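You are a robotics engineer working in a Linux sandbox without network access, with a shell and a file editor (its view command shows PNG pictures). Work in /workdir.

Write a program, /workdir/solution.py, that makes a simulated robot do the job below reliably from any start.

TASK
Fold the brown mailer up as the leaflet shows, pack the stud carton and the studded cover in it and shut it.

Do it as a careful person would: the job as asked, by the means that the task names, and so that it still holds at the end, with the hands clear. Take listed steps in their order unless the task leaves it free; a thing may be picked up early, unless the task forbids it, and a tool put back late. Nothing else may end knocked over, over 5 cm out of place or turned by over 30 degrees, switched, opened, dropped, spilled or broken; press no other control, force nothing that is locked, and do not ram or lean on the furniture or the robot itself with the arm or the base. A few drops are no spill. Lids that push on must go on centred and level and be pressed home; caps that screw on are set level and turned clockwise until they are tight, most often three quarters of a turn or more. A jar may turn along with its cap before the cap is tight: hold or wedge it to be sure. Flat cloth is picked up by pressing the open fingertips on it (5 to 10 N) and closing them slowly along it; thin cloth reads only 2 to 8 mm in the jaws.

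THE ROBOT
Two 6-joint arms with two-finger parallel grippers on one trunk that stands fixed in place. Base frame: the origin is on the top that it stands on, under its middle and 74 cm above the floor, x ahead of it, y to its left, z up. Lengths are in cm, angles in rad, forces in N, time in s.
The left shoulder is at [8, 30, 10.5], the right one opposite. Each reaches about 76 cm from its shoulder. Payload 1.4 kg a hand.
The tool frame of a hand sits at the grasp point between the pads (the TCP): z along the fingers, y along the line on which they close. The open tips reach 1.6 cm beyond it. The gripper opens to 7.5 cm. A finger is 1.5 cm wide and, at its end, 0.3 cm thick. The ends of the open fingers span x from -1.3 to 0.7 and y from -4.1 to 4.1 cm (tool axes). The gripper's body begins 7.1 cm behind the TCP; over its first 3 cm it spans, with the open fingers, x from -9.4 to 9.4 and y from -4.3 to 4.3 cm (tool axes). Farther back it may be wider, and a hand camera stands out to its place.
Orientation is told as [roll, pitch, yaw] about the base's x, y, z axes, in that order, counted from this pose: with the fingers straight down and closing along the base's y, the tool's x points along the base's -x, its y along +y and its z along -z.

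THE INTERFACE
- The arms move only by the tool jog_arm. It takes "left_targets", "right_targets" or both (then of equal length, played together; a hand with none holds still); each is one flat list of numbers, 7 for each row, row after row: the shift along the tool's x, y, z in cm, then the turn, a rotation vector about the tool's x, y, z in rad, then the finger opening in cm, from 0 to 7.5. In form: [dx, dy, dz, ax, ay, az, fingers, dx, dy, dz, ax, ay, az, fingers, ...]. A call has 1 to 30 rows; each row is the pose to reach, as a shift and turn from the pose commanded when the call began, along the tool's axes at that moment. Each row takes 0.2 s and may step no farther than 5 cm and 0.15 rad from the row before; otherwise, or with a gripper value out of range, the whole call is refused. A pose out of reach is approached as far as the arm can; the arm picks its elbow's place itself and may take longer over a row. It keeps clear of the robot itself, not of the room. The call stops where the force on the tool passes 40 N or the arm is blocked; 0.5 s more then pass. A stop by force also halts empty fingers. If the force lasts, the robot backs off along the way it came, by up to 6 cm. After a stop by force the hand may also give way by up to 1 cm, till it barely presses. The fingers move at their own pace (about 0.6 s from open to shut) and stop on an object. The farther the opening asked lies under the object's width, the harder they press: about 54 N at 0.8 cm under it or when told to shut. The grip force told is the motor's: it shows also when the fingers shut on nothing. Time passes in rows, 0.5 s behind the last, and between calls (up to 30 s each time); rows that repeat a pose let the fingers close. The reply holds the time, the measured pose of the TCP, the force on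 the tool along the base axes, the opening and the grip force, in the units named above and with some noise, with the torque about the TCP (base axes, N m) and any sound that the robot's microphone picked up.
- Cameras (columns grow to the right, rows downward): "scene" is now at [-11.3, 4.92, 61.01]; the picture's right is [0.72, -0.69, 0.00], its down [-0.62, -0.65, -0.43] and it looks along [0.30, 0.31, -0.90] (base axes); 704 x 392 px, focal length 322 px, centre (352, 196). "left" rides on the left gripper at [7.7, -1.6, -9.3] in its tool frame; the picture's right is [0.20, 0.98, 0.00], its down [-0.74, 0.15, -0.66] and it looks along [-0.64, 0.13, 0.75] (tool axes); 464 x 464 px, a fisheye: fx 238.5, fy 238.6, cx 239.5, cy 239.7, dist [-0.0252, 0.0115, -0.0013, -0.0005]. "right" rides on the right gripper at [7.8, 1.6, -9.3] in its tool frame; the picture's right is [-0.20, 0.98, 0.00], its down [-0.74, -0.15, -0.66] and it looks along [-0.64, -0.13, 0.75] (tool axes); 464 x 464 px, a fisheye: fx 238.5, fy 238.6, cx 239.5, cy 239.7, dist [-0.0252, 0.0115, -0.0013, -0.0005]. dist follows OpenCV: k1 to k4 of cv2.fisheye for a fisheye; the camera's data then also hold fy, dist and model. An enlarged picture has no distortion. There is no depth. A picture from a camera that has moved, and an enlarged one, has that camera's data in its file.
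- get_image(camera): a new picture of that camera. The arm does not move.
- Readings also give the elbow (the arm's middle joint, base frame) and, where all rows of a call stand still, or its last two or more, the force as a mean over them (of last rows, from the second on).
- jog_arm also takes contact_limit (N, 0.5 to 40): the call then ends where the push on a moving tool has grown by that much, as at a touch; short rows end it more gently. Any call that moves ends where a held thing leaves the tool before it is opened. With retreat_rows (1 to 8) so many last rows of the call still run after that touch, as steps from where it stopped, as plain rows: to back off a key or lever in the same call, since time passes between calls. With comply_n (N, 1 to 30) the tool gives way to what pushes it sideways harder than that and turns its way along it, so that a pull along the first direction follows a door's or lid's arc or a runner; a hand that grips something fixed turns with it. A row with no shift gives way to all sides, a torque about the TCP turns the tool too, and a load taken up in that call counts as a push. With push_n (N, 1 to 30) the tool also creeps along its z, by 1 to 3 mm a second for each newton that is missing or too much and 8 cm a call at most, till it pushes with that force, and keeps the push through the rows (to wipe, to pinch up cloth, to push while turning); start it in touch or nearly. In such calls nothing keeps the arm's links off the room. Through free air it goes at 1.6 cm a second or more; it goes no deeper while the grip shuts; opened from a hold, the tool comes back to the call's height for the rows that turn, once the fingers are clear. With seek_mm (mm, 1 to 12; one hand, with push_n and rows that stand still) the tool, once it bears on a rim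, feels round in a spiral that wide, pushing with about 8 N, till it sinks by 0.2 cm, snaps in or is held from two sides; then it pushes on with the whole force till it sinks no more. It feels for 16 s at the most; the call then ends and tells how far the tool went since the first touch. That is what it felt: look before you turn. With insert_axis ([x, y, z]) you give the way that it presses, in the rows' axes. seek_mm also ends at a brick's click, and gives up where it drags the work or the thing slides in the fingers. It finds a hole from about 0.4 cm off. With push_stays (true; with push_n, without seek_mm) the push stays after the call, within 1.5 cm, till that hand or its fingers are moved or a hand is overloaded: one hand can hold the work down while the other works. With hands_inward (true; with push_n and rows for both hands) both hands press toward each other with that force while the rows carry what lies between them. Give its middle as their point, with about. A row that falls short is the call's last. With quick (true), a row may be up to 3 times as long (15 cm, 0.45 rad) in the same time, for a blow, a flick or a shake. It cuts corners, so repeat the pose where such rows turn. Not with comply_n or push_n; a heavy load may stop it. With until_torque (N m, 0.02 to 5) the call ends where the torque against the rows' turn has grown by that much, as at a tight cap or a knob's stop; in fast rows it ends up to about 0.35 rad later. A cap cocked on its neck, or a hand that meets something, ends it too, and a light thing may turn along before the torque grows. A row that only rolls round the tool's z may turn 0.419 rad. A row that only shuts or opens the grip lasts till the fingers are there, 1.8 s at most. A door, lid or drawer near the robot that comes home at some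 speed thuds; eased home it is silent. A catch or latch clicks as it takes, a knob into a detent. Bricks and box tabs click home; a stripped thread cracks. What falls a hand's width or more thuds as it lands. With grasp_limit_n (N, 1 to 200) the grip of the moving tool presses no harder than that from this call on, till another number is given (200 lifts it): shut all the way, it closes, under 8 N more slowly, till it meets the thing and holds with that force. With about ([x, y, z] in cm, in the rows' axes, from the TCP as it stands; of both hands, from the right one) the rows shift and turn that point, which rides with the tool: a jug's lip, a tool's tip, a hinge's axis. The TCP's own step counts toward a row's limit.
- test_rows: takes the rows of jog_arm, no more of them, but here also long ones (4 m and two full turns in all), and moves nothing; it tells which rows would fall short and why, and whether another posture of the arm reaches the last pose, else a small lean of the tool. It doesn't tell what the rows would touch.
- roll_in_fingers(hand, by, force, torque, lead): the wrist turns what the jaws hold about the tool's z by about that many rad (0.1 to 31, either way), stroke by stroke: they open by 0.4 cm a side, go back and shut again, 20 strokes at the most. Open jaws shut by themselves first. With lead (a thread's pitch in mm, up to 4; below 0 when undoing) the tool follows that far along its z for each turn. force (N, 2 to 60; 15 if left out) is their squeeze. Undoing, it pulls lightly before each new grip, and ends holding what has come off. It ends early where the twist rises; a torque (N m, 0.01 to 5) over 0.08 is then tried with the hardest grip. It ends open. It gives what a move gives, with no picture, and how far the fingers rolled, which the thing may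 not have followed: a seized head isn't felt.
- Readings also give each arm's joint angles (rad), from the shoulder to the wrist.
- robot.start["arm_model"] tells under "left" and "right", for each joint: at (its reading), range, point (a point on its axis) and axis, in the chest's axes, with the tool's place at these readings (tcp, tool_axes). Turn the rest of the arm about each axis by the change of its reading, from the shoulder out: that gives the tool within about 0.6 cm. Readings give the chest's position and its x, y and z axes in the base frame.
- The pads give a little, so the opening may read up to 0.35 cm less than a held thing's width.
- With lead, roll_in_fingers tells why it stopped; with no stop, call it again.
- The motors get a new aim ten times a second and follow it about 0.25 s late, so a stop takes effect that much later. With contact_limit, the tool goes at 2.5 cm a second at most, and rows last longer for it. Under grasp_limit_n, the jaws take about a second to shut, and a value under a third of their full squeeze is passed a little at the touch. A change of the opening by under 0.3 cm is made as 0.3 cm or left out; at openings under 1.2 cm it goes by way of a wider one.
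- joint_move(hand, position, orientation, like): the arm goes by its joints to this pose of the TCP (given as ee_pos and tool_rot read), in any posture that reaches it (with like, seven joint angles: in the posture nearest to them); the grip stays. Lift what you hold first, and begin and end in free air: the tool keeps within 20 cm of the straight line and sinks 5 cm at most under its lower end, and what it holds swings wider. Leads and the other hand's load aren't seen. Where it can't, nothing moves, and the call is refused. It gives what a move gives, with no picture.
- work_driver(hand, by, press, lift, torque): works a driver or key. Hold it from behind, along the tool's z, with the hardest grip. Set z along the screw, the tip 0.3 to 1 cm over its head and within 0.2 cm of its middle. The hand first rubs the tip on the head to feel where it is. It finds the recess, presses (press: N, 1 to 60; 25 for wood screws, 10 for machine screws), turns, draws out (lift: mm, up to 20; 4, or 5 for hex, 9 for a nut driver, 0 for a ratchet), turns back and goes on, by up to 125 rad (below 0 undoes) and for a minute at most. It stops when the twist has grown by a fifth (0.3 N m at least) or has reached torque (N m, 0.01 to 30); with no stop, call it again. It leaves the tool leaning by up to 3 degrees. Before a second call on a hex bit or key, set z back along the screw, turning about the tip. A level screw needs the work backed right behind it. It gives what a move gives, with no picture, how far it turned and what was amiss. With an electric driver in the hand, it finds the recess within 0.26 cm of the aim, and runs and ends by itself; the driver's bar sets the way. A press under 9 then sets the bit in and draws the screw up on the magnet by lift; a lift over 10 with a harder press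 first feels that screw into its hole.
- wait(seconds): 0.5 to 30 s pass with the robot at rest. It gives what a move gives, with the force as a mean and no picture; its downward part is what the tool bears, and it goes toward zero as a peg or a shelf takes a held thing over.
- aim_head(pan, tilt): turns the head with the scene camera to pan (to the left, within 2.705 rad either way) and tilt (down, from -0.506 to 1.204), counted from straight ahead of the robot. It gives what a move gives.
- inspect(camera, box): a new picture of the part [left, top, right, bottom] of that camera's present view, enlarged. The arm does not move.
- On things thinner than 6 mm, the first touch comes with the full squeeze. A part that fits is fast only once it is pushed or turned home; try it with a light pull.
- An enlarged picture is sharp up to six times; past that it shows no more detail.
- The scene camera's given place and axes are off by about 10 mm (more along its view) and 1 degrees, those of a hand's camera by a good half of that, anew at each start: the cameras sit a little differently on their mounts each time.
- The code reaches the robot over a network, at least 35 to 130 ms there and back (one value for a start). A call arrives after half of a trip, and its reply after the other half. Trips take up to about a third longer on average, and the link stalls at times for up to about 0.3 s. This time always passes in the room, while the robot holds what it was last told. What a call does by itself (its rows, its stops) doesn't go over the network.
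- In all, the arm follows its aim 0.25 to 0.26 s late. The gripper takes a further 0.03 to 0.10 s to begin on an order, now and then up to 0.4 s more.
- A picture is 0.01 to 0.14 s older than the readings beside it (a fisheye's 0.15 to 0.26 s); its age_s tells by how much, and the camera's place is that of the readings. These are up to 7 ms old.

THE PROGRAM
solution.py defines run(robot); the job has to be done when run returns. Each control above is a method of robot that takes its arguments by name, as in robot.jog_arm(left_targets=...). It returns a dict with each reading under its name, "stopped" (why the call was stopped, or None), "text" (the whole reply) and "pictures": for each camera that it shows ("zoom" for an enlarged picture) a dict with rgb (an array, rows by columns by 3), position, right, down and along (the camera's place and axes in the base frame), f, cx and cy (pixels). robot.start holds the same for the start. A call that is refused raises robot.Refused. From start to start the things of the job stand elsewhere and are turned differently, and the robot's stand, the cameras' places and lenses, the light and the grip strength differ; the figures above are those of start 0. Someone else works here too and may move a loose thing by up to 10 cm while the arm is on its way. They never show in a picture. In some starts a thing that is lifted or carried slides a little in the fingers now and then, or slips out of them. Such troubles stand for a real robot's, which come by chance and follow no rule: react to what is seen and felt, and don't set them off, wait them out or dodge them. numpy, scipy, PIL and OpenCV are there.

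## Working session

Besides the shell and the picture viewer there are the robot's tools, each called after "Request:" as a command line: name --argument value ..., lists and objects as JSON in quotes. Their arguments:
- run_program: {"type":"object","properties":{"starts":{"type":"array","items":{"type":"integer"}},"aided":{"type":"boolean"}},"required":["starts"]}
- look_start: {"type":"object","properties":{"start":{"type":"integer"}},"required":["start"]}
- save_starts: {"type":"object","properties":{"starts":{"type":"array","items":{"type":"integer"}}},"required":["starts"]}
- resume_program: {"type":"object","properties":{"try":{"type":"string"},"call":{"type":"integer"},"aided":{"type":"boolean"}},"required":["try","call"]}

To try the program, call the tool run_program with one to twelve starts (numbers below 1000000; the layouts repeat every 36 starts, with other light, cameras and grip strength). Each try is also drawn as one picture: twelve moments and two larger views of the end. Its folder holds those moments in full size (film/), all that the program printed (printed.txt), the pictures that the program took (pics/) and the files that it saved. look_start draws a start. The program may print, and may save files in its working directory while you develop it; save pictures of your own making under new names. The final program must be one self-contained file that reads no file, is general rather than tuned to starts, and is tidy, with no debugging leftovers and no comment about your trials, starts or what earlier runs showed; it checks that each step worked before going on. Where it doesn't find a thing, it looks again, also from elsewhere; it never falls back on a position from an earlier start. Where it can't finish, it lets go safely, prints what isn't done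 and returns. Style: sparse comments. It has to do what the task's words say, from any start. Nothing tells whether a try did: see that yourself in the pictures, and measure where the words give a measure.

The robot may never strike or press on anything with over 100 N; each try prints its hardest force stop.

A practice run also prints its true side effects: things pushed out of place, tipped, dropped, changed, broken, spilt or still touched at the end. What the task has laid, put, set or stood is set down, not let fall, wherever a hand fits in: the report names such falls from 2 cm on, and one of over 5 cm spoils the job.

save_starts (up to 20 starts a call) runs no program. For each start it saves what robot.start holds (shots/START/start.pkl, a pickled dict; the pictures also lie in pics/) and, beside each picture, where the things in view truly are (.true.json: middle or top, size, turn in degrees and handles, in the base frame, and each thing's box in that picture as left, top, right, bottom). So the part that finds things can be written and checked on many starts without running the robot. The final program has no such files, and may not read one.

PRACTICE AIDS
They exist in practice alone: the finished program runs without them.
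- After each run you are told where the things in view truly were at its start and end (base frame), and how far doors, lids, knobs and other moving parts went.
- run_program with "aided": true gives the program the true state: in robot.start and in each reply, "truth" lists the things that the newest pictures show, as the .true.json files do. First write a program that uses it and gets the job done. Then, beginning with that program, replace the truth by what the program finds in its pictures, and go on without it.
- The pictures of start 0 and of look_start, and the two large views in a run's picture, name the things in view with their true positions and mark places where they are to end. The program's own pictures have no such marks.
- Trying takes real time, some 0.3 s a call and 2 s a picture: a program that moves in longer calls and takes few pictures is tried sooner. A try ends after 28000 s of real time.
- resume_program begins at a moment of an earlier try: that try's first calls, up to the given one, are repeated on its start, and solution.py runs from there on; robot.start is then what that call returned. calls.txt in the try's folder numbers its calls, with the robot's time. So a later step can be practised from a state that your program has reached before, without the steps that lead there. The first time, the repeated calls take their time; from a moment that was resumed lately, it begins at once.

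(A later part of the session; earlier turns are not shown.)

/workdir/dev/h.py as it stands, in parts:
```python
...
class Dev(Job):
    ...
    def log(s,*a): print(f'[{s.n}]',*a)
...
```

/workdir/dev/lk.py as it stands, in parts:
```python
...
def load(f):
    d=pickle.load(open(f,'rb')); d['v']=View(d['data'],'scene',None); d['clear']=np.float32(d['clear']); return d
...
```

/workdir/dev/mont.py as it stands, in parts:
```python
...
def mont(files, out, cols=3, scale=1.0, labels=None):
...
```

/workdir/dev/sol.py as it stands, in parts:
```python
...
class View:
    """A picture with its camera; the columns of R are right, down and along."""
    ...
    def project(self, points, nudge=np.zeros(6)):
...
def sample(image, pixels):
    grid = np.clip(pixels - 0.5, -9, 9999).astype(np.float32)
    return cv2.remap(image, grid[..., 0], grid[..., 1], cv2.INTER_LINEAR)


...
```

```bash
cd /workdir; cat src/45_pack.py src/48_hold.py
```

```text
    def spot_thing(self, name):
        """Looks for a thing with the head camera, where it was last first."""
        spots = [vec(18, 35, 0), vec(20, -25, 0), vec(14, 2, 0), vec(4, 55, 0)]
        if name in self.things:
            spots.insert(0, self.things[name] * [1, 1, 0])
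        for spot in spots:
            score, place = find_thing(self.aim(spot), name, (22, 0), (28, 82))
            if score > 0.5:
                score, place = find_thing(self.close_up(vec(*place[:2], 1), 11), name, place, (1, 1))
            self.log(name, score, place, self.miss(name, place))
            expected = name in self.things and norm((place - self.things[name])[:2]) < 2.5
            if score > (0.58 if expected else 0.68):
                self.things[name] = place
                return True
        return False

    def locate_thing(self, name):
        """Finds a thing; the arms, which may hide it, take other postures between the looks."""
        if self.spot_thing(name):
            return
        for x, y, heading in [(26, 46, 20), (32, 22, -10), (14, 60, 60)]:
            self.swing({arm: (vec(x, y * arm.side, 13), upright(heading * arm.side), OPEN) for arm in self.arms})
            if self.spot_thing(name):
                return self.rest()
        raise Failed(f"the {name} was not found")

    def margin(self, arm, pose):
        """How well a pose keeps from the arm's limits, its own base, the trunk and the leaflet."""
        q, miss = arm.solve(*pose[:2])
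        balls = arm.balls(q, OPEN)
        hand, own = balls[:36], np.vstack([balls[36:43], [[*arm.base[:2], 3, 4.5]]])
        return min(4 - 20 * miss, 1 + 10 * np.abs(q - arm.limits).min(),
                   (cdist(hand[:, :3], own[:, :3]) - own[:, 3] - hand[:, 3:]).min() - 1,
                   (norm(balls[:, :2]) - balls[:, 3]).min() - TRUNK_RADIUS - 1,
                   (balls[:, 0] + 7 + 0.3 * balls[:, 2] - balls[:, 3]).min())

    def ease(self, arm, name, place, lean):
        """The least margin of a grip on a thing at this place, its yaw being the hand's heading."""
        hand = arm.balls(arm.solve(*over(place, lean, 0)[:2])[0], OPEN)[:36]
        gaps = [(cdist(hand[:, :3], footprint(other, at)) - hand[:, 3:]).min() + 1
                for other, at in self.things.items() if other != name]
        return min(gaps + [self.margin(arm, over(place, lean, z)) for z in (0, 6)])

    def grips_on(self, name, arms, leans):
        """The ways to grip a thing, the best first: margin, arm, turn against the thing's yaw, and lean."""
        ways = [(min(3, self.ease(arm, name, self.things[name] + flip * UP, lean))
                 - 2 * self.thwarted.count((name, arm, lean)), arm, flip, lean)
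                for arm in arms for flip in (0, 180) for lean in leans]
        return sorted(ways, key=lambda way: 0.01 * abs(way[3]) - min(way[0], 3 if way[1] is self.left else 0.8))

    def pick(self, arm, name, flip, lean):
        """Takes a thing after a last look from the hand, and returns where it lay."""
        place = self.things[name] + flip * UP
        self.swing({arm: over(place, lean, 6)})
        self.call("wait", seconds=0.5)
        view = self.picture(arm.name)
        score, seen = find_thing(view, name, place, (4, 4))
        self.log("hand", name, score, seen, self.miss(name, seen)); self.save(view)
        along, across, twist = (seen - place) @ rz(place[2])
        if score > 0.55 and abs(along) < 1.8 and abs(across) < 1.5 and abs(wrap(twist, 180)) < 10:
            place = place + rz(place[2]) @ vec(0.3 * along, 0.8 * across, 0.5 * wrap(twist, 180))
        elif self.doubted is None or norm(place[:2] - self.doubted) > 0.7:
            self.doubted = place[:2]
            raise Lost(f"the {name} was moved")
        self.trace(arm, [over(place, lean, 4), over(place, lean, 2.8), over(place, lean, 0.1, step=0.6)], 1)
        self.go({arm: [self.shifted(arm, 0, 0)]}, hold=4, grasp_limit_n=25)
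        self.rep(arm)
        if not self.holds(arm, name):
            raise Lost(f"the {name} is not in the jaws")
        return place

    def holds(self, arm, name):
        return arm.opening == 0 and abs(self.gap(arm) - THINGS[name][1]) < 0.7

    def haul(self, arm, name, lean, begin, end):
        """Carries a thing low over the table, on an arc round the arm's base."""
        def polar(place):
            out = place[:2] - arm.base[:2]
            return norm(out), bearing(out), wrap(place[2] - bearing(out))

        def arc(bulge):
            stations = np.linspace(polar(begin), polar(end), 8) + np.outer(sin(np.linspace(0, 180, 8)), (bulge, 0, 0))
            return [arm.base + [r * cos(angle), r * sin(angle), angle + roll] for r, angle, roll in stations]

        def safety(place):
            return min(2, self.margin(arm, over(place, lean, 2)), *(1 + 0.3 * (self.table - place[:2])))

        places = max(map(arc, (0, -3, 3, -6, 6, -9, 9)), key=lambda way: min(map(safety, way[1:-1])))
        others = [at[:2] for other, at in self.things.items() if other != name]
        z = 3.3 if cdist(np.array(places)[:, :2], others).min() < 10 else 1.7
        self.go({arm: [over(place, lean, z, 0, 2.5) for place in places]}, loaded=True)

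    def set_down(self, arm, name, place, lean, floor=0.0):
        self.trace(arm, [over(place, lean, floor + 1.2, 0), over(place, lean, floor - 0.2, 0, TOUCH)], 1, loaded=True)
        self.rep(arm)
        opening = THINGS[name][1] + 1.2
        self.go({arm: [self.shifted(arm, 0, opening)]}, hold=2)
        self.go({arm: [over(place, lean, 3, opening), over(place, lean, 9, opening)]}, grasp_limit_n=200)

    def readiness(self, name, place, lean=PACKING_LEAN):
        """How well the left hand can take a thing from this place."""
        return max(self.ease(self.left, name, place + flip * UP, lean) for flip in (0, 180))

    def free_place(self, arm, name, lean, least_y):
        """Where this grip can leave a thing for the left hand to take: beyond least_y, or between the arms."""
        handy, then = (vec(30, least_y + 12), PACKING_LEAN) if arm is self.left else (vec(22, 3), 0)
        spots = np.mgrid[9:min(34, self.table[0] - 3):1.5, handy[1] - 9:self.table[1] - 2:1.5].reshape(2, -1).T
        present = self.things.pop(name)
        best = 0, None
        for spot in sorted(spots, key=lambda spot: norm(spot - handy))[:200]:
            for place in (vec(*spot, yaw) for yaw in range(-180, 180, 15)):
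                points = footprint(name, place)
                if points[:, 1].min() > handy[1] - 11.5 and self.clearance(points).min() > 2:
                    if (ease := self.ease(arm, name, place, lean) + 0.7) > max(1.5, best[0]):
                        best = max(best, (min(ease, max(0.1, self.readiness(name, place, then))), place), key=lambda b: b[0])
            if best[0] > 2:
                break
        self.things[name] = present
        return best[1]

    def shift(self, name, least_y):
        """Moves a thing toward the left side, as far as one hand can."""
        for margin, arm, flip, lean in self.grips_on(name, self.arms, LEANS)[:8]:
            goal = self.free_place(arm, name, lean, least_y) if margin > -1.5 else None
            if goal is not None:
                self.log("park", name, arm.name, margin, flip, lean, goal)
                return self.transfer(arm, name, flip, lean, goal)
        raise Failed(f"there is no way to move the {name}")

    def park(self, name):
        """Gets a thing out of the area where the box is folded."""
        for _ in range(8):
            if footprint(name, self.things[name])[:, 1].min() > WORK_WIDTH:
                return
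            self.shift(name, WORK_WIDTH)
            self.locate_thing(name)
        raise Failed(f"the {name} could not be moved aside")

    def transfer(self, arm, name, flip, lean, goal, gate=None):
        """Moves a thing to the goal, from the gate on over the box's wall. Ends at rest, whatever came of it."""
        def over_box():
            return gate is not None and norm((arm.pose()[0] - self.box)[:2]) < 17

        try:
            self.haul(arm, name, lean, self.pick(arm, name, flip, lean), goal if gate is None else gate)
            if gate is not None:
                self.go({arm: [over(gate, lean, 8, 0, 2.5), over(goal, lean, 8, 0, 2.5)]}, loaded=True)
            self.set_down(arm, name, goal, lean, 0 if gate is None else THICK)
            self.things[name], self.thwarted = goal, []
        except Failed as failure:
            self.log("LOST", failure)
            if not isinstance(failure, Lost):
                self.thwarted.append((name, arm, lean))
            if self.holds(arm, name):
                if over_box():
                    self.go({arm: [self.raised(arm, 8), over(gate, lean, 8, 0)]})
                self.go({arm: [self.raised(arm, 1.2), (*self.raised(arm, 0), TOUCH)]})
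            self.go({arm: [self.shifted(arm, 0, 6.6), self.raised(arm, 9, 6.6)]}, grasp_limit_n=200)
        if over_box():
            self.go({arm: [over(gate, lean, 9, arm.opening, 2.5)]})
        self.rest(arm)

    def packed(self, name):
        corners = (footprint(name, self.things[name]) - self.box) @ rz(self.box[2])
        return np.all(np.abs(corners[:, :2]) < (5.7, 9.2))

    def pack(self, name, y):
        for _ in range(8):
            self.lay(self.right, vec(28, -4, 0), 4)
            self.locate_thing(name)
            if self.packed(name):
                return
            margin, _, flip, _ = self.grips_on(name, [self.left], [PACKING_LEAN])[0]
            if margin < 1 and norm((self.things[name] - self.box)[:2]) > 12:
                self.shift(name, 14)
                continue
            goal, gate = (placed((0.3, side, 0), self.box) + self.box[2] * UP for side in (y, 18.5))
            self.transfer(self.left, name, flip, PACKING_LEAN, goal, gate)
        raise Failed(f"the {name} could not be packed")

    def on(self, arm, point, axes, opening=0.0, step=1.5, finger=0):
        """A pose told for the left hand in the box's frame, mirrored for the right hand.

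        With `finger` (1 or -1) the point is the tip of the finger on that side of the tool's y.
        """
        mirror, spin = np.diag([1.0, arm.side, 1.0]), rz(self.box[2])
        middle = vec(*point) - finger * opening / 2 * axes[:, 1]
        return placed(mirror @ middle, self.box), spin @ mirror @ axes @ mirror, opening, step

    def holding(self, arm, opening=0.0, by=(0, 0, 0), roll=0.0, pitch=0.0, step=1.0):
        """The pose of a hand that holds the box, shifted `by`.

        `roll` lifts the box's other end; `pitch` turns the front wall inward about its crease.
        """
        (point, axes), tilt, pivot = self.grips[arm], rx(-roll) @ ry(pitch), vec(-6.15, 10.8, 0)
        return self.on(arm, pivot + tilt @ (point - pivot) + by, tilt @ axes, opening, step)

    def check_grip(self, *arms):
        if not all(0.1 < self.gap(arm) < 1.5 for arm in arms):
            raise Lost("the card is not in the jaws")

    def approach(self, goals):
        """Swings up to the box and makes sure that it is still there."""
        self.swing(goals)
        self.check_grip(*self.grips)
        if not self.grips and not self.unmoved():
            raise Lost("the box was moved")

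    def leave(self, arm, by):
        self.go({arm: [self.shifted(arm, rz(self.box[2]) @ (vec(*by) * [1, arm.side, 1]))]}, step=2.5)
        self.rest(arm)

    def wall_grip(self, arm):
        """The poses by which an arm takes its rolled side wall, or else the front wall."""
        point, axes = SIDE_GRIP if arm in self.locked else FRONT_GRIP
        above = point + (-0.8, -6 * axes[1, 2], 6)
        return self.on(arm, above, axes, 5), self.on(arm, point, axes, 5), self.on(arm, point, axes, 0, 0.4)

    def take(self, arm):
        above, *way = self.wall_grip(arm)
        self.approach({arm: above})
        self.go({arm: way}, hold=2)
        self.tip(arm, 0, "held")
        self.check_grip(arm)
        self.note_grip(arm, press=0.3)
        self.folds["front"] = 90

    def let_go(self, arm):
        self.go({arm: [self.holding(arm, 4), self.holding(arm, 4, (-1, 1, 6.5), step=2)]})
        del self.grips[arm]
        self.rest(arm)

    def carry(self, arm, goal):
        for _ in range(3):
            way = []
            for self.box in np.linspace(self.box, goal, 4)[1:]:
                way.append(self.holding(arm))
            self.go({arm: way})
            self.check_grip(arm)
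            self.look()
            if apart(self.box, goal) < 1.5:
                return
        raise Lost("the box does not follow the hand")

    def bring(self, arm, goal):
        """Carries the box to a place, where this arm alone keeps hold of it."""
        def reach(a):
            return min(self.margin(a, pose) for pose in self.wall_grip(a))

        other = self.other(arm)
        if other in self.grips:
            self.let_go(other)
            self.look()
        if arm not in self.grips:
            if reach(arm) < min(0, reach(other)):
                self.lay(other, vec(27, 0, 0), 0)
            self.take(arm)
        self.carry(arm, goal)

    def lay(self, arm, goal, within):
        """Leaves the box near a place, with both hands off it."""
        if apart(self.box, goal) > within:
            self.bring(arm, goal)
        for holder in list(self.grips):
            self.let_go(holder)
        self.look()
```

```bash
cd /workdir; cat src/50_fold.py src/60_lid.py src/70_run.py
```

```text
    def clasp(self, arm, name, point, heading, folds, opening=0.0, step=1.0, flip=1):
        """The pose with the jaws on both faces of a panel, one pad against its outer face."""
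        R, t = panel_frames((0, 0, 0), folds)[name]
        along = vec(cos(heading), sin(heading), 0)
        axes = R @ np.c_[flip * np.cross(UP, along), flip * UP, along]
        return self.on(arm, R @ vec(*point, THICK / 2) + t, axes, opening, step, -flip)

    def raise_front(self, hand):
        """Tips the blank over the table's edge to get hold of the front wall, and stands that wall up."""
        def wall(angle, opening=0.0, shift=(0, 0, 0), step=1.0):
            p, *rest = self.clasp(hand, "front", (-8.6, 6.5), -30, {"front": angle}, opening, step)
            return p + rz(self.box[2]) @ shift, *rest

        def flap(z, step=2.5):
            return self.on(helper, (27, 1, z), upright(50, 45, 145), 0, step)

        helper = self.other(hand)
        self.square_blank(vec(min(0.6 * self.table[0] + 4.5, 33), -1))
        dip = np.interp(self.table[0] - self.box[0], (9, 18), (4, 2.8)) * (1 - self.folds.get("front", 0) / 45)
        self.mark("square")
        self.approach({helper: flap(4), hand: wall(66, OPEN, (-5.9, 0, 1.6))})
        self.go({hand: [wall(66, OPEN, (-5.9, 0, -1.55))], helper: [flap(1)]})
        self.go({helper: [flap(-dip, 0.3)]})
        self.show("tipped")
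        self.go({hand: [wall(50, OPEN, (-1.7, 0, -1.1), 0.6), wall(42, OPEN, (-0.7, 0, -1), 0.5)]})
        self.tip(hand, -1, "in")
        self.go({hand: [wall(42, 3, (-0.7, 0, -1), 0.5), wall(42, 1.8, (-0.7, 0, -0.7), 0.5)]}, hold=1)
        self.go({hand: [wall(42, 0, (-0.7, 0, 0), 0.5)], helper: [flap(0, 0.6), flap(5)]}, hold=2)
        self.tip(hand, 0, "gripped")
        self.check_grip(hand)
        self.rest(helper)
        way = [wall(angle) for angle in (55, 70, 85)]
        self.box = FRONT_PLACE
        self.go({hand: way + [wall(angle) for angle in (100, 115, 130, 140)]})
        self.call("wait", seconds=6)
        self.tip(hand, 0, "over")
        self.go({hand: [wall(120), wall(100), wall(80, shift=(0, 0, -1))]})
        self.note_grip(hand)
        self.folds["front"] = 70
        self.let_go(hand)

    def crease_front(self, hand):
        """Bends the front wall far over, so that it springs back upright."""
        self.bring(hand, FRONT_PLACE)
        self.box = FRONT_PLACE
        self.go({hand: [self.holding(hand, by=0.2 * UP, pitch=pitch) for pitch in (15, 30, 45, 58)]})
        self.call("wait", seconds=6)
        self.tip(hand, 0, "over")
        self.go({hand: [self.holding(hand, pitch=pitch) for pitch in (35, 15, 0)]})
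        self.check_grip(hand)

    def raise_back(self, hand):
        """Lifts one side of the blank to get hold of a back ear, and creases the back wall by that ear."""
        def wall(angle, bend, z, opening=0.0, out=0.0, step=1.0):
            p, *rest = self.clasp(hand, ear, (9.3, 14.2), -114, {"back": angle, ear: bend}, opening, step, flip=-1)
            return p + rz(self.box[2]) @ vec(0.4 * out, out, z), *rest

        ear, holder = ("back ear", 1), self.other(hand)
        self.bring(holder, vec(27, -9.5, 8))
        self.approach({hand: wall(0, 42, 2, opening=6, out=7)})
        self.go({holder: [self.holding(holder, by=0.6 * UP, roll=9, step=0.3)], hand: [wall(0, 38, -1.2, opening=6, out=7)]})
        self.tip(hand, 1, "lifted")
        self.go({hand: [wall(0, 38, -1.2, opening=6, step=0.6)]})
        self.tip(hand, 1, "forked")
        self.go({holder: [self.holding(holder, step=0.3)], hand: [wall(0, 38, 0, opening=4, step=0.3)]})
        self.go({hand: [wall(0, 38, 0.3, step=0.3)]}, hold=3)
        self.tip(hand, 0, "gripped")
        self.check_grip(hand, holder)
        self.go({hand: [wall(35, 30, 1.5)]})
        self.show("35")
        self.folds["back"] = 35
        self.let_go(holder)
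        for key in [(65, 22, 2.3), (90, 0, 2.6), (115, -24, 1.6), (132, -24, 0.5), (148, -22, 0.3)]:
            self.go({hand: [wall(*key)]})
            self.tip(hand, 0, key)
            self.check_grip(hand)
        self.call("wait", seconds=6)
        self.go({hand: [wall(130, -24, 0.3), wall(112, -24, 0.5), wall(98, -22, 0.8)]})
        self.go({hand: [self.shifted(hand, 0, 4)]})
        self.folds["back"] = 82
        self.leave(hand, (2, 4, 4))

    def fold_ears(self, hand):
        sweeps = {("back ear", 8.6): {-35: (45, 37, 84), 60: (48, 40, 82), 145: (53, 47, 100)},
                  ("front ear", -8.6): {-35: (-7, 35, 142), 60: (11, 38, 140), 145: (20, 38, 112)}}
        self.bring(self.other(hand), vec(27, -7, -8) if hand is self.left else vec(28.5, 2, 15))
        for (kind, x), postures in sweeps.items():
            def at(angle, up=0.0, step=1.0):
                R, t = panel_frames((0, 0, 0), {**self.folds, (kind, 1): angle})[kind, 1]
                return self.on(hand, R @ vec(x, 14.3, -0.5) + t + up * vec(0, 0.7, 1),
                               upright(*between(angle, postures)), 0, step)

            self.approach({hand: at(-35, 4)})
            self.go({hand: [at(angle) for angle in np.linspace(-35, 157, 11)]})
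            self.call("wait", seconds=5)
            self.tip(hand, 0, kind)
            self.go({hand: [at(110), at(85), at(60, 1), at(60, 5, 2)]})
            self.check_grip(*self.grips)
            self.folds[kind, hand.side] = 76
        self.rest(hand)

    def beside(self, hand, y, z, lean, opening=0.0, step=1.0):
        """The pose with the outer fingertip at this height beside the box, the jaws across the side wall."""
        return self.on(hand, (-0.8, y, z), rx(-lean) @ ry(-np.interp(y, (11, 21), (36, 12))) @ DOWN, opening, step, 1)

    def raise_side(self, hand):
        """Tilts the box to get a finger under a side wall, and stands that wall up."""
        holder, at = self.other(hand), partial(self.beside, hand)
        self.bring(holder, SIDE_PLACE * [1, hand.side, hand.side])
        self.approach({hand: at(26, 3.5, 48)})
        self.go({holder: [self.holding(holder, roll=11, step=0.3)]})
        self.go({hand: [at(24.5, 1.2, 48), at(21.2, 1.2, 48)]})
        self.go({hand: [at(19.8, 4.4, 48)], holder: [self.holding(holder, pitch=-8, step=0.3)]})
        self.tip(hand, 1, "under")
        self.check_grip(holder)
        self.go({hand: [at(19.3, 5, 50, 3.3)]})
        self.trace(hand, [at(17.3, 4.7, 52, 6), at(14, 4.9, 52, 6), at(11.3, 4.6, 52, 6)], 1)
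        self.tip(hand, 1, "up")
        self.call("wait", seconds=3)
        self.go({hand: [at(23, 5, 52, 6)], holder: [self.holding(holder)]})
        self.folds.update({("outer", hand.side): 50, ("top", hand.side): 25})
        self.rest(hand)

    def back_ear(self, hand, back, bend=93, opening=0.0, up=0.0, step=1.0):
        """The pose that holds a back ear from above, with the back wall and the ear at these angles."""
        R, t = panel_frames((0, 0, 0), {"back": back, ("back ear", 1): bend})["back ear", 1]
        axes = ry(90 - back) @ rz(bend - 90) @ upright(0, 50, 180)
        return self.on(hand, R @ vec(9 + up, 13.6 + 0.3 * up, THICK / 2) + t, axes, opening, step)

    def right_back(self, hand):
        """Changes over to a back ear and holds the sagging back wall upright by it, for the side wall to close."""
        ear = partial(self.back_ear, hand, self.folds["back"])
        self.let_go(hand)
        self.swing({hand: ear(80, 4, 7)})
        self.go({hand: [ear(80, 4), ear(80, step=0.4)]}, hold=2)
        self.check_grip(hand)
        self.go({hand: [ear(), self.back_ear(hand, 86)]})
        self.tip(hand, 0, "ear")
        self.note_grip(hand)

    def roll_side(self, hand):
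        """One finger holds the outer wall upright, the other rolls the inner wall over, and both press it home."""
        helper, at = self.other(hand), partial(self.beside, hand)
        self.bring(helper, SIDE_PLACE * [1, hand.side, hand.side])
        self.approach({hand: at(24, 3.3, 52, 3.3)})
        self.clicks = 0
        self.trace(hand, [at(18.5, 3.3, 52, 3.3), at(14.5, 3.5, 52, 6), at(11.3, 4.6, 52, 6)], 1)
        self.tip(hand, 1, "up")
        self.go({hand: [at(11, 4.5, 33, 5.7, 0.5)]})
        self.tip(hand, 1, "caged")
        if not self.locked:
            self.right_back(helper)
        self.go({hand: [at(11.1, 4.5, 14, 5.6, 0.5), at(11.1, 3.3, 4, 4.7, 0.5)]})
        self.tip(hand, 1, "backed")
        if not self.locked:
            self.go({helper: [self.back_ear(helper, 90)]})
        self.go({hand: [at(11.1, 2.2, 0, 3.5, 0.3)]})
        self.call("wait", seconds=6)
        self.tip(hand, 1, "low")
        self.go({hand: [at(11.1, 1.4, 0, 2.3, 0.3), at(10.5, 1.5, 0, 0, 0.3)]}, hold=4)
        if self.gap(hand) > 1:
            self.call("wait", seconds=2)
        self.tip(hand, 1, "squeezed")
        if not 0.6 < self.gap(hand) < 1.3:
            raise Lost("the inner wall was not caught")
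        self.grips[hand] = vec(-0.8, 10.5, 3.8), upright(0, 36, 180)
        self.seat_tabs(hand)
        self.locked.append(hand)
        self.folds.update({(kind, hand.side): 90 for kind in ("outer", "top", "inner", "front ear", "back ear")}, back=89)
        self.go({hand: [self.holding(hand)]}, hold=2)
        self.let_go(helper)

    def seat_tabs(self, hand):
        """Slides the lightly shut jaws down the doubled wall till its tabs click into the floor."""
        light = 0.8
        for _ in range(8):
            self.go({hand: [self.shifted(hand, 0, 1.3), self.holding(hand, 1.3, step=0.5)]}, hold=1)
            if self.clicks:
                return
            self.go({hand: [self.holding(hand, light)]}, hold=3)
            squeeze = self.last[hand.name + "_finger_force"]
            self.tip(hand, 0, f"light {light:.2f} {squeeze}")
            self.go({hand: [self.holding(hand, light, (-0.7, 0.3, -4.2), step=0.25)]}, hold=2)
            self.tip(hand, 0, f"slid {self.clicks}")
            self.go({hand: [self.holding(hand, light, -2.2 * UP)]})
            light += np.clip((squeeze - 9) / 100, -0.1, 0.1)
        raise Failed("the tabs did not click home")

    def fold_flap(self, hand):
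        """Takes the upright flap by its end and turns it forward."""
        def at(angle, opening=0.0, y=6.8, step=1.0):
            R, t = panel_frames((0, 0, 0), {"back": 90, "flap": angle})["flap"]
            return self.on(hand, R @ vec(27.3, y, THICK / 2) + t, ry(-angle) @ upright(-90, 90, 90), opening, step)

        self.bring(self.other(hand), LID_PLACE * [1, hand.side, hand.side])
        begin = self.folds.get("flap", 0)
        self.approach({hand: at(begin, 6, 13)})
        self.go({hand: [at(begin, 6), at(begin, step=0.6)]}, hold=2)
        self.tip(hand, 0, "clasped")
        self.check_grip(hand)
        self.trace(hand, [at(angle) for angle in (25, 50, 75, 95, 112) if angle > begin], 1.5)
        self.call("wait", seconds=5)
        self.tip(hand, 0, "turned"); self.snap(half=18)
        self.go({hand: [at(95), at(75), at(70, 3.5), at(70, 3.5, 14, 2)]})
        self.folds["flap"] = 65
        self.rest(hand)

    def fold_wing(self, hand):
        """Sweeps a wing forward with one finger and pinches it against the lid, so that it springs back square."""
        def at(angle, opening, out=0.0, step=1.0):
            folds = {"back": 90, "lid": max(0, 10 * sin(1.7 * angle)), ("wing", 1): angle}
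            R, t = panel_frames((0, 0, 0), folds)["wing", 1]
            return self.on(hand, R @ vec(17.8, 13.7 + out, -0.15) + t, upright(-90, 83, 90), opening, step, -1)

        self.bring(self.other(hand), LID_PLACE * [1, hand.side, hand.side])
        self.approach({hand: at(-28, 2, 4)})
        self.go({hand: [at(angle, np.clip(2 + angle / 20, 2, 6)) for angle in np.linspace(-28, 110, 8)]})
        self.tip(hand, -1, "poked")
        self.trace(hand, [at(110, 5), at(130, 3.7, step=0.5), at(150, 2.4, step=0.3), at(150, 2.3)], 1.5)
        self.call("wait", seconds=6)
        self.tip(hand, -1, "pinched")
        self.go({hand: [self.on(hand, (3.2, y, 11.8), upright(-90, 83, 90), OPEN) for y in (7, 13)]})
        self.folds["wing", hand.side] = 90
        self.rest(hand)

    def shut_lid(self, hand):
        """Lowers the lid with one finger while the other keeps the flap bent in, and presses it home."""
        def at(lid, flap, on_lid, on_flap, up=0.0, step=0.7):
            frames = panel_frames((0, 0, 0), {"back": 90, "lid": lid, "flap": flap})
            a, b = (frames[name][0] @ vec(24.26 + x, 1, -0.1) + frames[name][1]
                    for name, x in (("lid", -on_lid), ("flap", on_flap)))
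            axes = ry(-bearing((a - b)[::2])) @ upright(-90, 35, 90)
            return self.on(hand, (a + b) / 2 + up * UP, axes, norm(a - b), step)

        def astride(x, z, opening, step=1.0):
            return self.on(hand, (x, 1, z), upright(-90, 35, 90), opening, step, 1)

        self.lay(self.other(hand), LID_PLACE, 3)
        self.approach({hand: astride(7.4, 23, 4.5)})
        self.go({hand: [astride(7.4, 17.3, 4.7)]})
        self.tip(hand, 1, "poke")
        self.trace(hand, [at(12, 118, 3, 4.3), at(28, 125, 4.8, 4.6), at(42, 130, 5.6, 4.7), at(53, 130, 5.6, 4.7),
                          at(62, 130, 5.6, 4.5), at(69, 123, 5.5, 3.8), at(76, 106, 5, 2.2)], 1.5)
        self.snap(half=16)
        self.go({hand: [astride(-0.5, 8, 7), astride(-1, 6.3, 7, TOUCH)]})
        self.call("wait", seconds=4)
        self.tip(hand, 1, "pressed")
        self.go({hand: [astride(-1, 15, 7, 2)]})
        self.folds.update(lid=60, flap=65)
        self.rest(hand)

    def press_lid(self, hand):
        def at(z, step=1.5):
            return self.on(hand, (-3.8, 0, z), upright(-40, 15, 140), 0, step)

        self.approach({hand: at(11.5)})
        self.go({hand: [at(8), at(4.9, TOUCH)]})
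        self.call("wait", seconds=5)
        self.tip(hand, 0, "home")
        self.go({hand: [at(11.5)]})
        self.rest(hand)

    def stand_back(self):
        """Opens the jaws and backs both hands away, one that holds the box last."""
        for arm in sorted(self.arms, key=lambda arm: arm in self.grips):
            if arm in self.grips:
                with suppress(Failed):
                    self.go({arm: [self.holding(arm, step=0.3)]})
                    self.let_go(arm)
            self.grips.pop(arm, None)
            p, R = self.where(arm)
            if norm(p - self.rest_pose(arm)[0]) > 3:
                opening = max(self.gap(arm) + 1, 3)
                with suppress(Failed):
                    self.go({arm: [(p, R, opening), (p - 6 * R[:, 2] + UP, R, opening)]}, grasp_limit_n=200)
                self.rest(arm)

    def fold(self, what, step, hand, creases=None, slack=0):
        """Repeats a step until it has worked.

        Where creases are named, the head camera has to see them within `slack` degrees of these angles.
        """
        self.unfinished, creases = what, creases or {}
        for _ in range(4):
            self.mark("begin " + what)
            guesses = [{name: angle + share * (self.folds.get(name, 0) - angle) for name, angle in creases.items()}
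                       for share in ((0, 0.5, 1) if creases else (0,))]
            try:
                step(hand)
                went_through = True
            except Failed:
                self.log("FAILED", traceback.format_exc()[-400:])
                self.stand_back()
                guesses.reverse()
                went_through = False
            self.look(*guesses)
            if went_through and all(self.folds[name] > angle - slack for name, angle in creases.items()):
                return
        raise Failed("it did not stay folded")

    def prepare(self):
        """Measures the robot and the table, clears the work area and lays the blank square in it."""
        self.rest()
        self.measure(5)
        for name in THINGS:
            self.locate_thing(name)
        reach = max(30, *(place[1] + 2.5 for place in self.things.values()))
        self.table = vec(self.feel_edge(0, 32, 54, range(-32, 33, 4)),
                         reach if reach > 42 else self.feel_edge(1, reach, 44, range(22, 31, 2)))
        self.mark(f"table {self.table}")
        for name in sorted(THINGS, key=lambda name: -self.things[name][1]):
            self.park(name)
        self.look()
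        self.mark("parked")
        self.square_blank(WORK_PLACE)
        self.measure(7)

    def fold_tray(self):
        self.fold("raising the front wall", self.raise_front, self.right, {"front": 72}, 22)
        self.fold("creasing the front wall", self.crease_front, self.right)
        self.fold("raising the back wall", self.raise_back, self.left, {"back": 80}, 14)
        for hand in (self.right, self.left):
            self.fold(f"folding the {hand.name} ears", self.fold_ears, hand, {("back ear", hand.side): 78}, 30)
        for hand in (self.left, self.right):
            walls = {("outer", hand.side): 50, ("top", hand.side): 25}
            self.fold(f"raising the {hand.name} side wall", self.raise_side, hand, walls, 28)
        for hand in (self.right, self.left):
            self.fold(f"rolling the {hand.name} side wall", self.roll_side, hand)

    def fill(self):
        for name, y in (("carton", -3.9), ("cover", 3.9)):
            self.unfinished = f"packing the {name}"
            self.mark("begin " + self.unfinished)
            self.pack(name, y)

    def shut(self):
        self.fold("folding the right wing", self.fold_wing, self.right, {("wing", -1): 90}, 20)
        self.fold("folding the tuck flap", self.fold_flap, self.left, {"flap": 63}, 18)
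        self.fold("folding the left wing", self.fold_wing, self.left, {("wing", 1): 90}, 20)
        self.fold("tucking the lid in", self.shut_lid, self.left, {"lid": 84, "flap": 95}, 12)
        self.fold("pressing the lid home", self.press_lid, self.left, {"lid": 91}, 6)


def run(robot):
    job = Job(robot)
    try:
        job.prepare()
        job.fold_tray()
        job.fill()
        job.shut()
        print("The mailer is folded, packed and shut.")
    except (Failed, robot.Refused) as failure:
        print(f"Not done: {job.unfinished} and all that follows ({failure}).")
        with suppress(Failed, robot.Refused):
            job.stand_back()
```

```bash
cd /workdir; cat dev/h.py dev/s_all.py solution.py dev/ed.py dev/v.sh dev/lg.sh dev/rect.py dev/mont.py
```

```text
import sys,glob,pickle,hashlib,os,time,traceback,importlib
sys.path.insert(0,'/workdir/dev')
_src=''.join(open(f).read() for f in sorted(glob.glob('/workdir/src/*.py')))
if not os.path.exists('/workdir/dev/sol.py') or open('/workdir/dev/sol.py').read()!=_src:
    open(f'/workdir/dev/sol.{os.getpid()}','w').write(_src); os.replace(f'/workdir/dev/sol.{os.getpid()}','/workdir/dev/sol.py')
sys.dont_write_bytecode=True; importlib.invalidate_caches()
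import sol
from sol import *
np.set_printoptions(precision=2,suppress=True,linewidth=200)
SH={'front wall':'FW','back wall':'BW','left front ear':'lFE','right front ear':'rFE','left back ear':'lBE','right back ear':'rBE','left outer wall':'lOW','right outer wall':'rOW','left wall top':'lWT','right wall top':'rWT','left inner wall':'lIW','right inner wall':'rIW','lid':'LID','left lid wing':'lWG','right lid wing':'rWG','tuck flap':'FLAP','brown mailer':'box'}
PN={'FW':'front','BW':'back','LID':'lid','FLAP':'flap',**{c+a:(b,g) for c,g in(('l',1),('r',-1)) for a,b in dict(FE='front ear',BE='back ear',OW='outer',WT='top',IW='inner',WG='wing').items()}}
def key(r): return hashlib.md5(repr([r['time'],list(r['left_joint angles']),list(r['right_joint angles'])]).encode()).hexdigest()[:12]
def _gs(s):
    return {k:v for k,v in s.__dict__.items() if not (isinstance(v,np.ndarray) and v.size>5000)}
View.__getstate__=_gs
class Dev(Job):
    def __init__(s,robot,state=None):
        if 'arm_model' in robot.start and robot.start['time']<0.5:
            super().__init__(robot); s.n=0; s.T={}; s.truth(robot.start)
        else:
            f=f'/workdir/states/{key(robot.start)}.pkl'
            if state or not os.path.exists(f):
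                st=os.getcwd().split('start')[-1]
                c=[(abs(float(g.split('_')[-1][:-4])-robot.start['time']),-os.path.getmtime(g),g) for g in glob.glob(f'/workdir/states/s{st}_*.pkl')]
                f=min(c)[2]; print('nearest state',f,robot.start['time'])
            s.__dict__.update(pickle.load(open(f,'rb'))); s.robot=robot; s.last=robot.start
            for k in ('folds','things','grips'): s.__dict__.setdefault(k,{})
            s.__dict__.setdefault('clicks',0); s.__dict__.setdefault('locked',[]); s.__dict__.setdefault('thwarted',[]); s.__dict__.setdefault('doubted',None); s.overview.rgb=np.zeros((392,704,3),np.uint8)
            for a in s.arms: a.easy=np.clip(a.limits, [-1.3, -0.6, 0.8, -1.3, 0.5, -2], [1.3, 1.3, 2.8, 1.5, 2.6, 2])
    def truth(s,r):
        for t in r.get('truth') or []:
            n=t['name'].replace('brown mailer ',''); s.T[SH.get(n,n)]=t
    def call(s,c,**a):
        s.n+=1; r=super().call(c,**a); s.truth(r)
        s.watch(c)
        if r['stopped']: print(f'   [{s.n}] STOP',r['stopped'])
        elif c=='jog_arm':
            x=[l for l in r['text'].split('\n') if l and not l.startswith(('left_','right_','time','chest','head','left joint','right joint','stops so','hardest'))]
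            if x and x!=getattr(s,'_x',None): print(f'   [{s.n}] TXT',str(x)[:400])
            s._x=x
        return r
    def watch(s,c):
        now={n:s.titem(n) for n in THINGS}; now['box']=s.tbox() if 'box' in s.T else None; was=s.__dict__.get('was',{})
        for n,p in now.items():
            if p is not None and was.get(n) is not None and norm((p-was[n])[:2])>1.5 and min(s.where(a)[0][2] for a in s.arms)>4.5 and s.__dict__.get('wasz',0)>4.5: print(f'   [{s.n}] MOVED',n,was[n],p)
        s.was=now; s.wasz=min(s.where(a)[0][2] for a in s.arms)
    def cheat(s):
        s.box=s.tbox(); s.folds={v:s.T[k]['now'] for k,v in PN.items() if k in s.T}
    def look(s,*g):
        b0,f0=s.box.copy(),dict(s.folds); t=time.process_time(); m=super().look(*g); v,c=s.__dict__.pop('seen')
        tf={n:s.T[k]['now'] for k,n in PN.items() if k in s.T}; e=s.box-s.tbox(); e[2]=wrap(e[2])
        im=v.rgb.copy(); cv2.drawContours(im,cv2.findContours(np.uint8(silhouette(v,s.box,s.folds)),1,1)[0],-1,(0,255,0)); s.save(im,'L')
        pickle.dump(dict(data=dict(rgb=v.rgb,position=v.p,right=v.R[:,0],down=v.R[:,1],along=v.R[:,2],f=v.f[0],cx=v.centre[0],cy=v.centre[1]),clear=c>0,b0=b0,f0=f0,g=g,tb=s.tbox(),tf=tf),open(f'look{s.n:03d}.pkl','wb'))
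        NP={n:k for k,n in PN.items()}
        s.log('LOOK %.3f'%m,'err',e,'moved',s.box-b0,' '.join(f'{NP[n]}={a:.0f}/{tf.get(n,0):.0f}' for n,a in s.folds.items() if a!=f0.get(n)),'%.1fs'%(time.process_time()-t)); s.keep()
        if getattr(s,'help',0) and (norm(e[:2])>1.2 or abs(e[2])>4): s.cheat(); print('   CHEAT')
        return m
    def play(s,rows,*a,**k):
        n=max(map(len,rows.values())); c=t=o=99
        for i in range(n):
            L,R=[x.balls(*rows[x][min(i,len(rows[x])-1)]) if x in rows else x.balls() for x in s.arms]
            c=min(c,(cdist(L[:,:3],R[:,:3])-L[:,3:]-R[:,3]).min()); B=np.vstack([L,R]); t=min(t,(np.hypot(np.maximum(norm(B[:,:2])-4.8,0),np.maximum(B[:,2]-12,0))-B[:,3]).min())
            for b in (L,R): H=np.vstack([b[:36],b[-7:]]); o=min(o,(cdist(H[:,:3],b[36:43,:3])-b[36:43,3]-H[:,3:]).min())
        if c<0.3 or t<0 or o<2: print(f'   [{s.n+1}] TIGHT arms {c:.1f} trunk {t:.1f} own {o:.1f}')
        return super().play(rows,*a,**k)
    def go(s,w,*a,**k):
        super().go(w,*a,**k)
        if getattr(s,'verbose',0): s.tip(list(w)[0],s.verbose if s.verbose!=2 else 0,'.')
    def swing(s,g):
        super().swing(g)
        for a in g:
            d=s.where(a)[0]-a.pose()[0]
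            if norm(d)>.6: print(f'   [{s.n}] SAG {a.name[0]}',d,np.degrees(a.angles(s.last)-a.q))
    def log(s,*a): print(f'[{s.n}]',*a)
    def keep(s):
        if 'start' not in os.getcwd(): return
        d={k:v for k,v in s.__dict__.items() if k not in('robot','last','snap','verbose')}
        f=f'/workdir/states/{key(s.last)}.pkl'; pickle.dump(d,open(f,'wb'))
        g=f"/workdir/states/s{os.getcwd().split('start')[-1]}_{s.last['time']}.pkl"
        if os.path.lexists(g): os.remove(g)
        os.symlink(f,g)
    def mark(s,tag): s.show('MARK '+tag+' t=%.0f'%s.last['time'])
    def titem(s,n):
        t=s.T.get({'carton':'stud carton','cover':'studded cover'}[n]); return t and vec(*t['centre'][:2],t['yaw'])
    def miss(s,n,p):
        t=s.titem(n); return '' if t is None else 'err %.1f %.1f %.0f'%(*(p-t)[:2],wrap(p[2]-t[2],180))
    def tbox(s):
        m=s.T['box']; return vec(*m['centre'][:2],wrap(m['yaw']+90))
    def show(s,tag=''):
        s.keep()
        if 'box' not in s.T: return s.log(tag)
        m=s.T['box']
        s.log(tag,'box',s.tbox(),f"tilt {m['tilt']}" if m.get('tilt') else '',' '.join(f"{k}={s.T[k]['now']:.0f}" for k in SH.values() if k in s.T and abs(s.T[k].get('now',0))>=1.5))
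    def rep(s,a):
        p,R=s.where(a); c,C=a.pose()
        print(f'     {a.name[0]} p',p,'dp',p-c,'dR',np.degrees(turn_of(R@C.T)).round(1),'F',s.last[a.name+'_ft_force'],'op',s.gap(a))
    def tip(s,a,f=0,tag=''):
        p,R=s.where(a); t=(p+a.side*f*R[:,1]*s.gap(a)/2-[*s.box[:2],0])@rz(s.box[2])*[1,a.side,1]
        s.show(f"{tag} tip {t} F{s.last[a.name+'_ft_force']} op {s.gap(a)}")
    def snap(s,P=None,half=14,tag=None):
        if not hasattr(s,'cam') or s.cam[0]!=list(s.last['head pan, tilt']): s.cam=list(s.last['head pan, tilt']),s.picture()
        v=s.cam[1]; P=placed((0,0,3),s.box) if P is None else np.array(P,float)
        q=v.project(P); k=v.f[0]/((P-v.p)@v.R[:,2])*half
        z=s.picture(box=[max(0,q[0]-k*1.5),max(0,q[1]-k),min(704,q[0]+k*1.5),min(392,q[1]+k)]); s.save(z,tag); return z
    def save(s,v,tag=None):
        cv2.imwrite(f'v{s.n:03d}{tag or ""}.png',(v.rgb if isinstance(v,View) else v)[...,::-1])
def dev(f):
    def run(robot):
        sys.stdout=open('log.txt','w',buffering=1); j=Dev(robot)
        try: f(j)
        except Exception: print(traceback.format_exc()[-900:])
    return run
import sys; sys.path.insert(0,'/workdir/dev')
from h import *
def main(j):
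    j.snap=lambda *a,**k:None
    j.prepare(); j.mark(f'{len(j.sightings)} {j.res[42:].std():.2f}')
    j.fold_tray(); j.fill(); j.shut(); j.mark('done')
run=dev(main)
import sys; sys.path.insert(0,'/workdir/dev')
from h import *
def main(j):
    j.pack('cover',3.9); j.mark('filled'); j.shut(); j.mark('done')
run=dev(main)
import re,glob
def F(k): return glob.glob(f'/workdir/src/{k}*.py')[0] if k[0].isdigit() else '/workdir/'+k
def sub(k,a,b,n=1):
    f=F(k); s=open(f).read(); assert a in s,(f,a); open(f,'w').write(s.replace(a,b) if n==0 else s.replace(a,b,n))
def put(text,after=None):
    """replaces (or adds after another) each def in text"""
    ind=re.match(r' *',text.lstrip('\n'))[0]
    for part in re.split(rf'\n+(?={ind}def )','\n'+text.strip('\n'))[1:]:
        name=re.search(r'def (\w+)',part)[1]
        for nm in (name,after):
            hit=[(f,m) for f in sorted(glob.glob('/workdir/src/*.py')) for m in [re.search(rf'^{ind}def {nm}\(.*\n(\n*{ind} +.*\n)*',open(f).read(),re.M)] if m]
            if hit:
                f,m=hit[0]; s=m.string
                open(f,'w').write(s[:m.start()]+part+'\n'+s[m.end():] if nm==name else s[:m.end()]+'\n'*(1 if ind else 2)+part+'\n'+s[m.end():]); break
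        else: raise Exception(name)
        after=name
def drop(name,ind='    '):
    for f in glob.glob('/workdir/src/*.py'):
        s=open(f).read(); m=re.search(rf'\n+{ind}def {name}\(.*\n(\n*{ind} +.*\n)*',s)
        if m: open(f,'w').write(s[:m.start()]+'\n'+s[m.end():]); return
    raise Exception(name)
T=${T:-140} bash /workdir/dev/last.sh ${1:-4} ${2:-0.4} | sed 's/ moved \[[^]]*\]//; s/ [lr]OW=90//g; s/ [lr]IW=\(99\|10[01]\)//g; s/ [lr][FB]E=8.//g; s/\[ /[/g' | grep -av 'Traceback\|h.py"\|try: f(j)\|\^\^' | cut -c1-190
# lg.sh run from count
sed -n "/^\[$2\]/,\$p" /workdir/runs/$1/log.txt | grep -a '^ *\[\|^sol' | grep -av '^\[[0-9]*\]     \[\|MARK begin\|(65\|(90\|(115\|(132\|Traceback' | sed 's/  */ /g; s/moved \[[^]]*\]//; s/ r[FB]E=7.//g;s/\[ /[/g' | head -$3 | cut -c1-${4:-175}
import json, cv2, numpy as np, glob
def load(f):
    c=json.load(open(f[:-4]+'.json')); c['bgr']=cv2.imread(f); c['rgb']=c['bgr'][...,::-1].copy()
    for k in ['position','right','down','along']: c[k]=np.array(c[k])
    return c
def proj(c,P):
    d=np.asarray(P,float)-c['position']
    x,y,z=d@c['right'],d@c['down'],d@c['along']
    if c.get('model')=='fisheye':
        r=np.hypot(x,y); th=np.arctan2(r,z); k=c['dist']
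        td=th*(1+k[0]*th**2+k[1]*th**4+k[2]*th**6+k[3]*th**8)
        s=td/np.maximum(r,1e-9)
        return np.stack([c['cx']+c['f']*x*s,c['cy']+c['fy']*y*s],-1)
    z=np.maximum(z,1e-3)
    return np.stack([c['cx']+c['f']*x/z,c['cy']+c['f']*y/z],-1)
def rect(cams,o,u,v,W,H,res):
    a,b=np.meshgrid(np.arange(int(W/res))*res,np.arange(int(H/res))*res)
    P=np.array(o)+a[...,None]*np.array(u)+b[...,None]*np.array(v)
    out=np.zeros(a.shape+(3,),np.uint8)
    for c in cams:
        q=(proj(c,P)-0.5).astype(np.float32)
        im=cv2.remap(c['bgr'],q[...,0],q[...,1],cv2.INTER_LINEAR)
        h,w=c['bgr'].shape[:2]
        m=(q[...,0]>0)&(q[...,0]<w-1)&(q[...,1]>0)&(q[...,1]<h-1)
        out[m]=im[m]
    return out
import sys, cv2, numpy as np
def mont(files, out, cols=3, scale=1.0, labels=None):
    ims=[cv2.imread(f) if isinstance(f,str) else f for f in files]
    h=max(i.shape[0] for i in ims); w=max(i.shape[1] for i in ims)
    rows=(len(ims)+cols-1)//cols
    M=np.zeros((rows*h,cols*w,3),np.uint8)
    for k,i in enumerate(ims):
        r,c=divmod(k,cols)
        M[r*h:r*h+i.shape[0],c*w:c*w+i.shape[1]]=i
        l=labels[k] if labels else (files[k].split('/')[-1] if isinstance(files[k],str) else str(k))
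        cv2.putText(M,str(l),(c*w+4,r*h+int(16/scale)),0,0.5/scale,(0,255,255),max(1,int(1/scale)))
    if scale!=1: M=cv2.resize(M,None,fx=scale,fy=scale,interpolation=cv2.INTER_AREA)
    cv2.imwrite(out,M)
if __name__=='__main__':
    mont(sys.argv[4:],sys.argv[1],int(sys.argv[2]),float(sys.argv[3]))
```

```bash
cd /workdir; cat > /tmp/a.py <<'E'
import sys; sys.path.insert(0,'dev')
from h import *; from rect import load; from mont import mont
ims=[]
for f in ['447_zoom','478_zoom','521_zoom','483_left','526_left']:
    c=load(f'runs/084_start4/pics/{f}.png'); v=View(c,'x',None)
    xs=np.arange(-8,8,.06); P=np.dstack([*np.meshgrid(13.5+xs,41.7+xs),np.full((len(xs),)*2,1.7)])
    ims.append(sample(c['bgr'],v.project(P)))
import json
for k in (0,7,21):
    f=f'shots/{k}/pics/000_scene.png'; c=load(f); v=View(c,'x',None); T=json.load(open(f[:-4]+'.true.json'))
    T=T if isinstance(T,list) else T['things']
    t=[t for t in T if t['name']=='studded cover']
    if t:
        t=t[0]; print(t); P=np.dstack([*np.meshgrid(t['centre'][0]+xs,t['centre'][1]+xs),np.full((len(xs),)*2,1.7)]); ims.append(sample(c['bgr'],v.project(P)))
mont(ims,'viz/a.png',4,0.8)
E
python /tmp/a.py; ls runs/084_start4 | head -30; ls runs/084_start4/pics | head
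```

```text
{'name': 'studded cover', 'centre': [1.9, 53.4, 0.9], 'size': [7.8, 5.4, 1.8], 'yaw': -77.0, 'tilt': 0, 'foot_top_z': [0.0, 1.8], 'box': [226, 114, 269, 148]}
{'name': 'studded cover', 'centre': [9.8, 10.5, 0.9], 'size': [7.8, 5.4, 1.8], 'yaw': 144.0, 'tilt': 0, 'foot_top_z': [0.0, 1.8], 'box': [299, 210, 336, 246]}
{'name': 'studded cover', 'centre': [30.5, 54.9, 0.9], 'size': [7.8, 5.4, 1.8], 'yaw': 9.0, 'tilt': 0, 'foot_top_z': [0.0, 1.8], 'box': [367, 87, 388, 111]}
calls.txt
film
film.png
log.txt
look388.pkl
look432.pkl
pics
printed.txt
solution.py
v388L.png
v427.png
v432L.png
v470.png
443_zoom.json
443_zoom.png
444_zoom.json
444_zoom.png
446_scene.json
446_scene.png
447_zoom.json
447_zoom.png
449_scene.json
449_scene.png
```

View /workdir/viz/a.png

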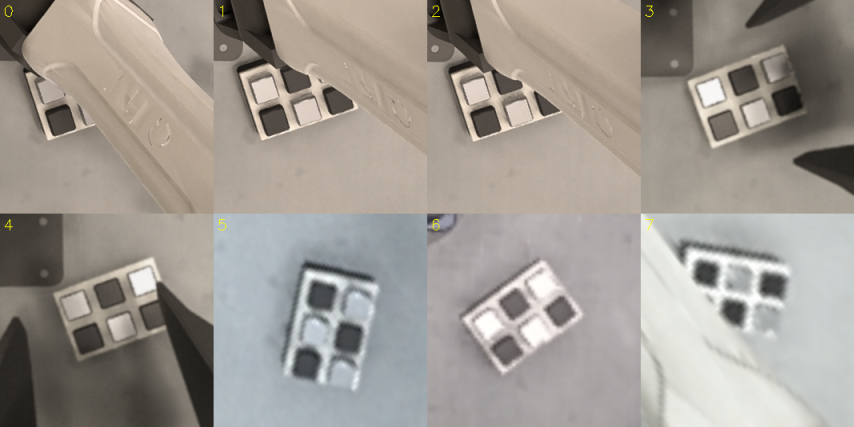

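```bash
cd /workdir; cat > /tmp/b.py <<'E'
import sys; sys.path.insert(0,'dev')
from h import *; from rect import load; import json,re
# collect the pictures on which the cover was sought, with its true place
cases=[]
for d in sorted(glob.glob('runs/*')):
    if not os.path.exists(d+'/log.txt'): continue
    pics=glob.glob(d+'/pics/*.png')
    L=open(d+'/log.txt',errors='ignore').read()
    n=len(re.findall(r'cover [0-9.]+ \[',L))
    if n: print(d,len(pics),n, sorted(os.path.basename(p)[:-4] for p in pics)[:3], re.findall(r'\[\d+\] (?:hand )?cover [0-9.]+ \[.*',L)[0][:90])
E
python /tmp/b.py; grep -a cover runs/084_start4/log.txt | head -8 | cut -c1-150; sed -n 385,396p runs/084_start4/calls.txt | cut -c1-150
```

```text
runs/056_start13 26 11 ['315_scene', '316_zoom', '318_scene'] [262] cover 0.5670567750930786 [ 19.34  33.04 230.  ] err 0.0 -3.6 -1
runs/058_start13 33 14 ['361_zoom', '369_scene', '370_zoom'] [331] cover 0.8074992299079895 [ 30.24  36.74 315.  ] err -0.4 -0.1 0
runs/063_start13 86 12 ['000_left', '000_right', '000_scene'] [42] cover 0.608582615852356 [ 41.06  53.72 165.  ] err 21.8 17.1 -66
runs/063_start17 43 14 ['000_left', '000_right', '000_scene'] [42] cover 0.7891834378242493 [26.78 23.74 30.  ] err -0.1 -0.4 -1
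runs/063_start2 62 3 ['000_left', '000_right', '000_scene'] [42] cover 0.7868450284004211 [ 27.46   8.74 303.  ] err -0.0 -0.3 0
runs/063_start8 53 1 ['000_left', '000_right', '000_scene'] [42] cover 0.7617074847221375 [  9.36  46.7  190.  ] err -0.3 -0.0 0
runs/064_start1 71 1 ['000_left', '000_right', '000_scene'] [80] cover 0.7902469038963318 [22.8  29.98 40.  ] err -0.0 0.4 0
runs/064_start12 36 7 ['000_left', '000_right', '000_scene'] [45] cover 0.5535486340522766 [ 17.98  67.18 150.  ] err -4.4 24.1 -64
runs/064_start14 84 3 ['000_left', '000_right', '000_scene'] [45] cover 0.7881875038146973 [ 27.9   -2.42 330.  ] err 0.1 -0.2 0
runs/064_start19 65 1 ['000_left', '000_right', '000_scene'] [57] cover 0.7672736048698425 [  6.46  61.7  129.  ] err -0.1 -0.2 1
runs/064_start24 23 4 ['000_left', '000_right', '000_scene'] [35] cover 0.6265798807144165 [ 30.38  49.94 129.  ] err 30.6 67.7 -76
runs/064_start25 54 1 ['000_left', '000_right', '000_scene'] [45] cover 0.7857714295387268 [ -0.9   45.86 129.  ] err 0.3 -0.2 0
runs/064_start33 98 4 ['000_left', '000_right', '000_scene'] [83] cover 0.7549237608909607 [ 18.76  13.12 156.  ] err -0.3 0.3 0
runs/064_start4 59 1 ['000_left', '000_right', '000_scene'] [45] cover 0.7851247191429138 [ 10.34  47.6  166.  ] err -0.2 -0.3 1
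runs/064_start9 34 8 ['000_left', '000_right', '000_scene'] [45] cover 0.7216799855232239 [ 15.54  13.1  127.  ] err 0.0 0.2 0
runs/083_start4 41 14 ['352_zoom', '354_zoom', '381_zoom'] [379] cover 0.7872546315193176 [ 10.34  47.76 165.  ] err -0.2 -0.1 0
runs/084_start4 47 24 ['443_zoom', '444_zoom', '446_scene'] [391] cover 0.4451119601726532 [  8.86  42.12 182.  ] err -4.6 0.4 21
[391] cover 0.4451119601726532 [  8.86  42.12 182.  ] err -4.6 0.4 21
[394] cover 0.5008655190467834 [ 38.02  53.3  170.  ] err 24.5 11.6 9
[397] cover 0.580988883972168 [ 38.42 -54.86  13.  ] err 24.9 -96.6 32
[400] cover 0.5122787356376648 [ 20.4   75.22 121.  ] err 6.9 33.5 -40
[403] cover 0.46031370759010315 [ 8.92 42.36 54.  ] err -4.6 0.7 73
[406] cover 0.46421709656715393 [ 20.08  81.8  187.  ] err 6.6 40.1 26
[409] cover 0.49931955337524414 [ 38.1  53.3 170. ] err 24.6 11.6 9
[412] cover 0.5835421085357666 [ 38.42 -54.86  13.  ] err 24.9 -96.6 32
385 777.5 s aim_head
386 777.6 s get_image
387 777.7 s inspect
388 777.8 s inspect
389 780.0 s aim_head
390 780.1 s get_image
391 780.9 s inspect
392 782.3 s aim_head
393 782.4 s get_image
394 783.2 s inspect
395 785.5 s aim_head
396 785.6 s get_image
```

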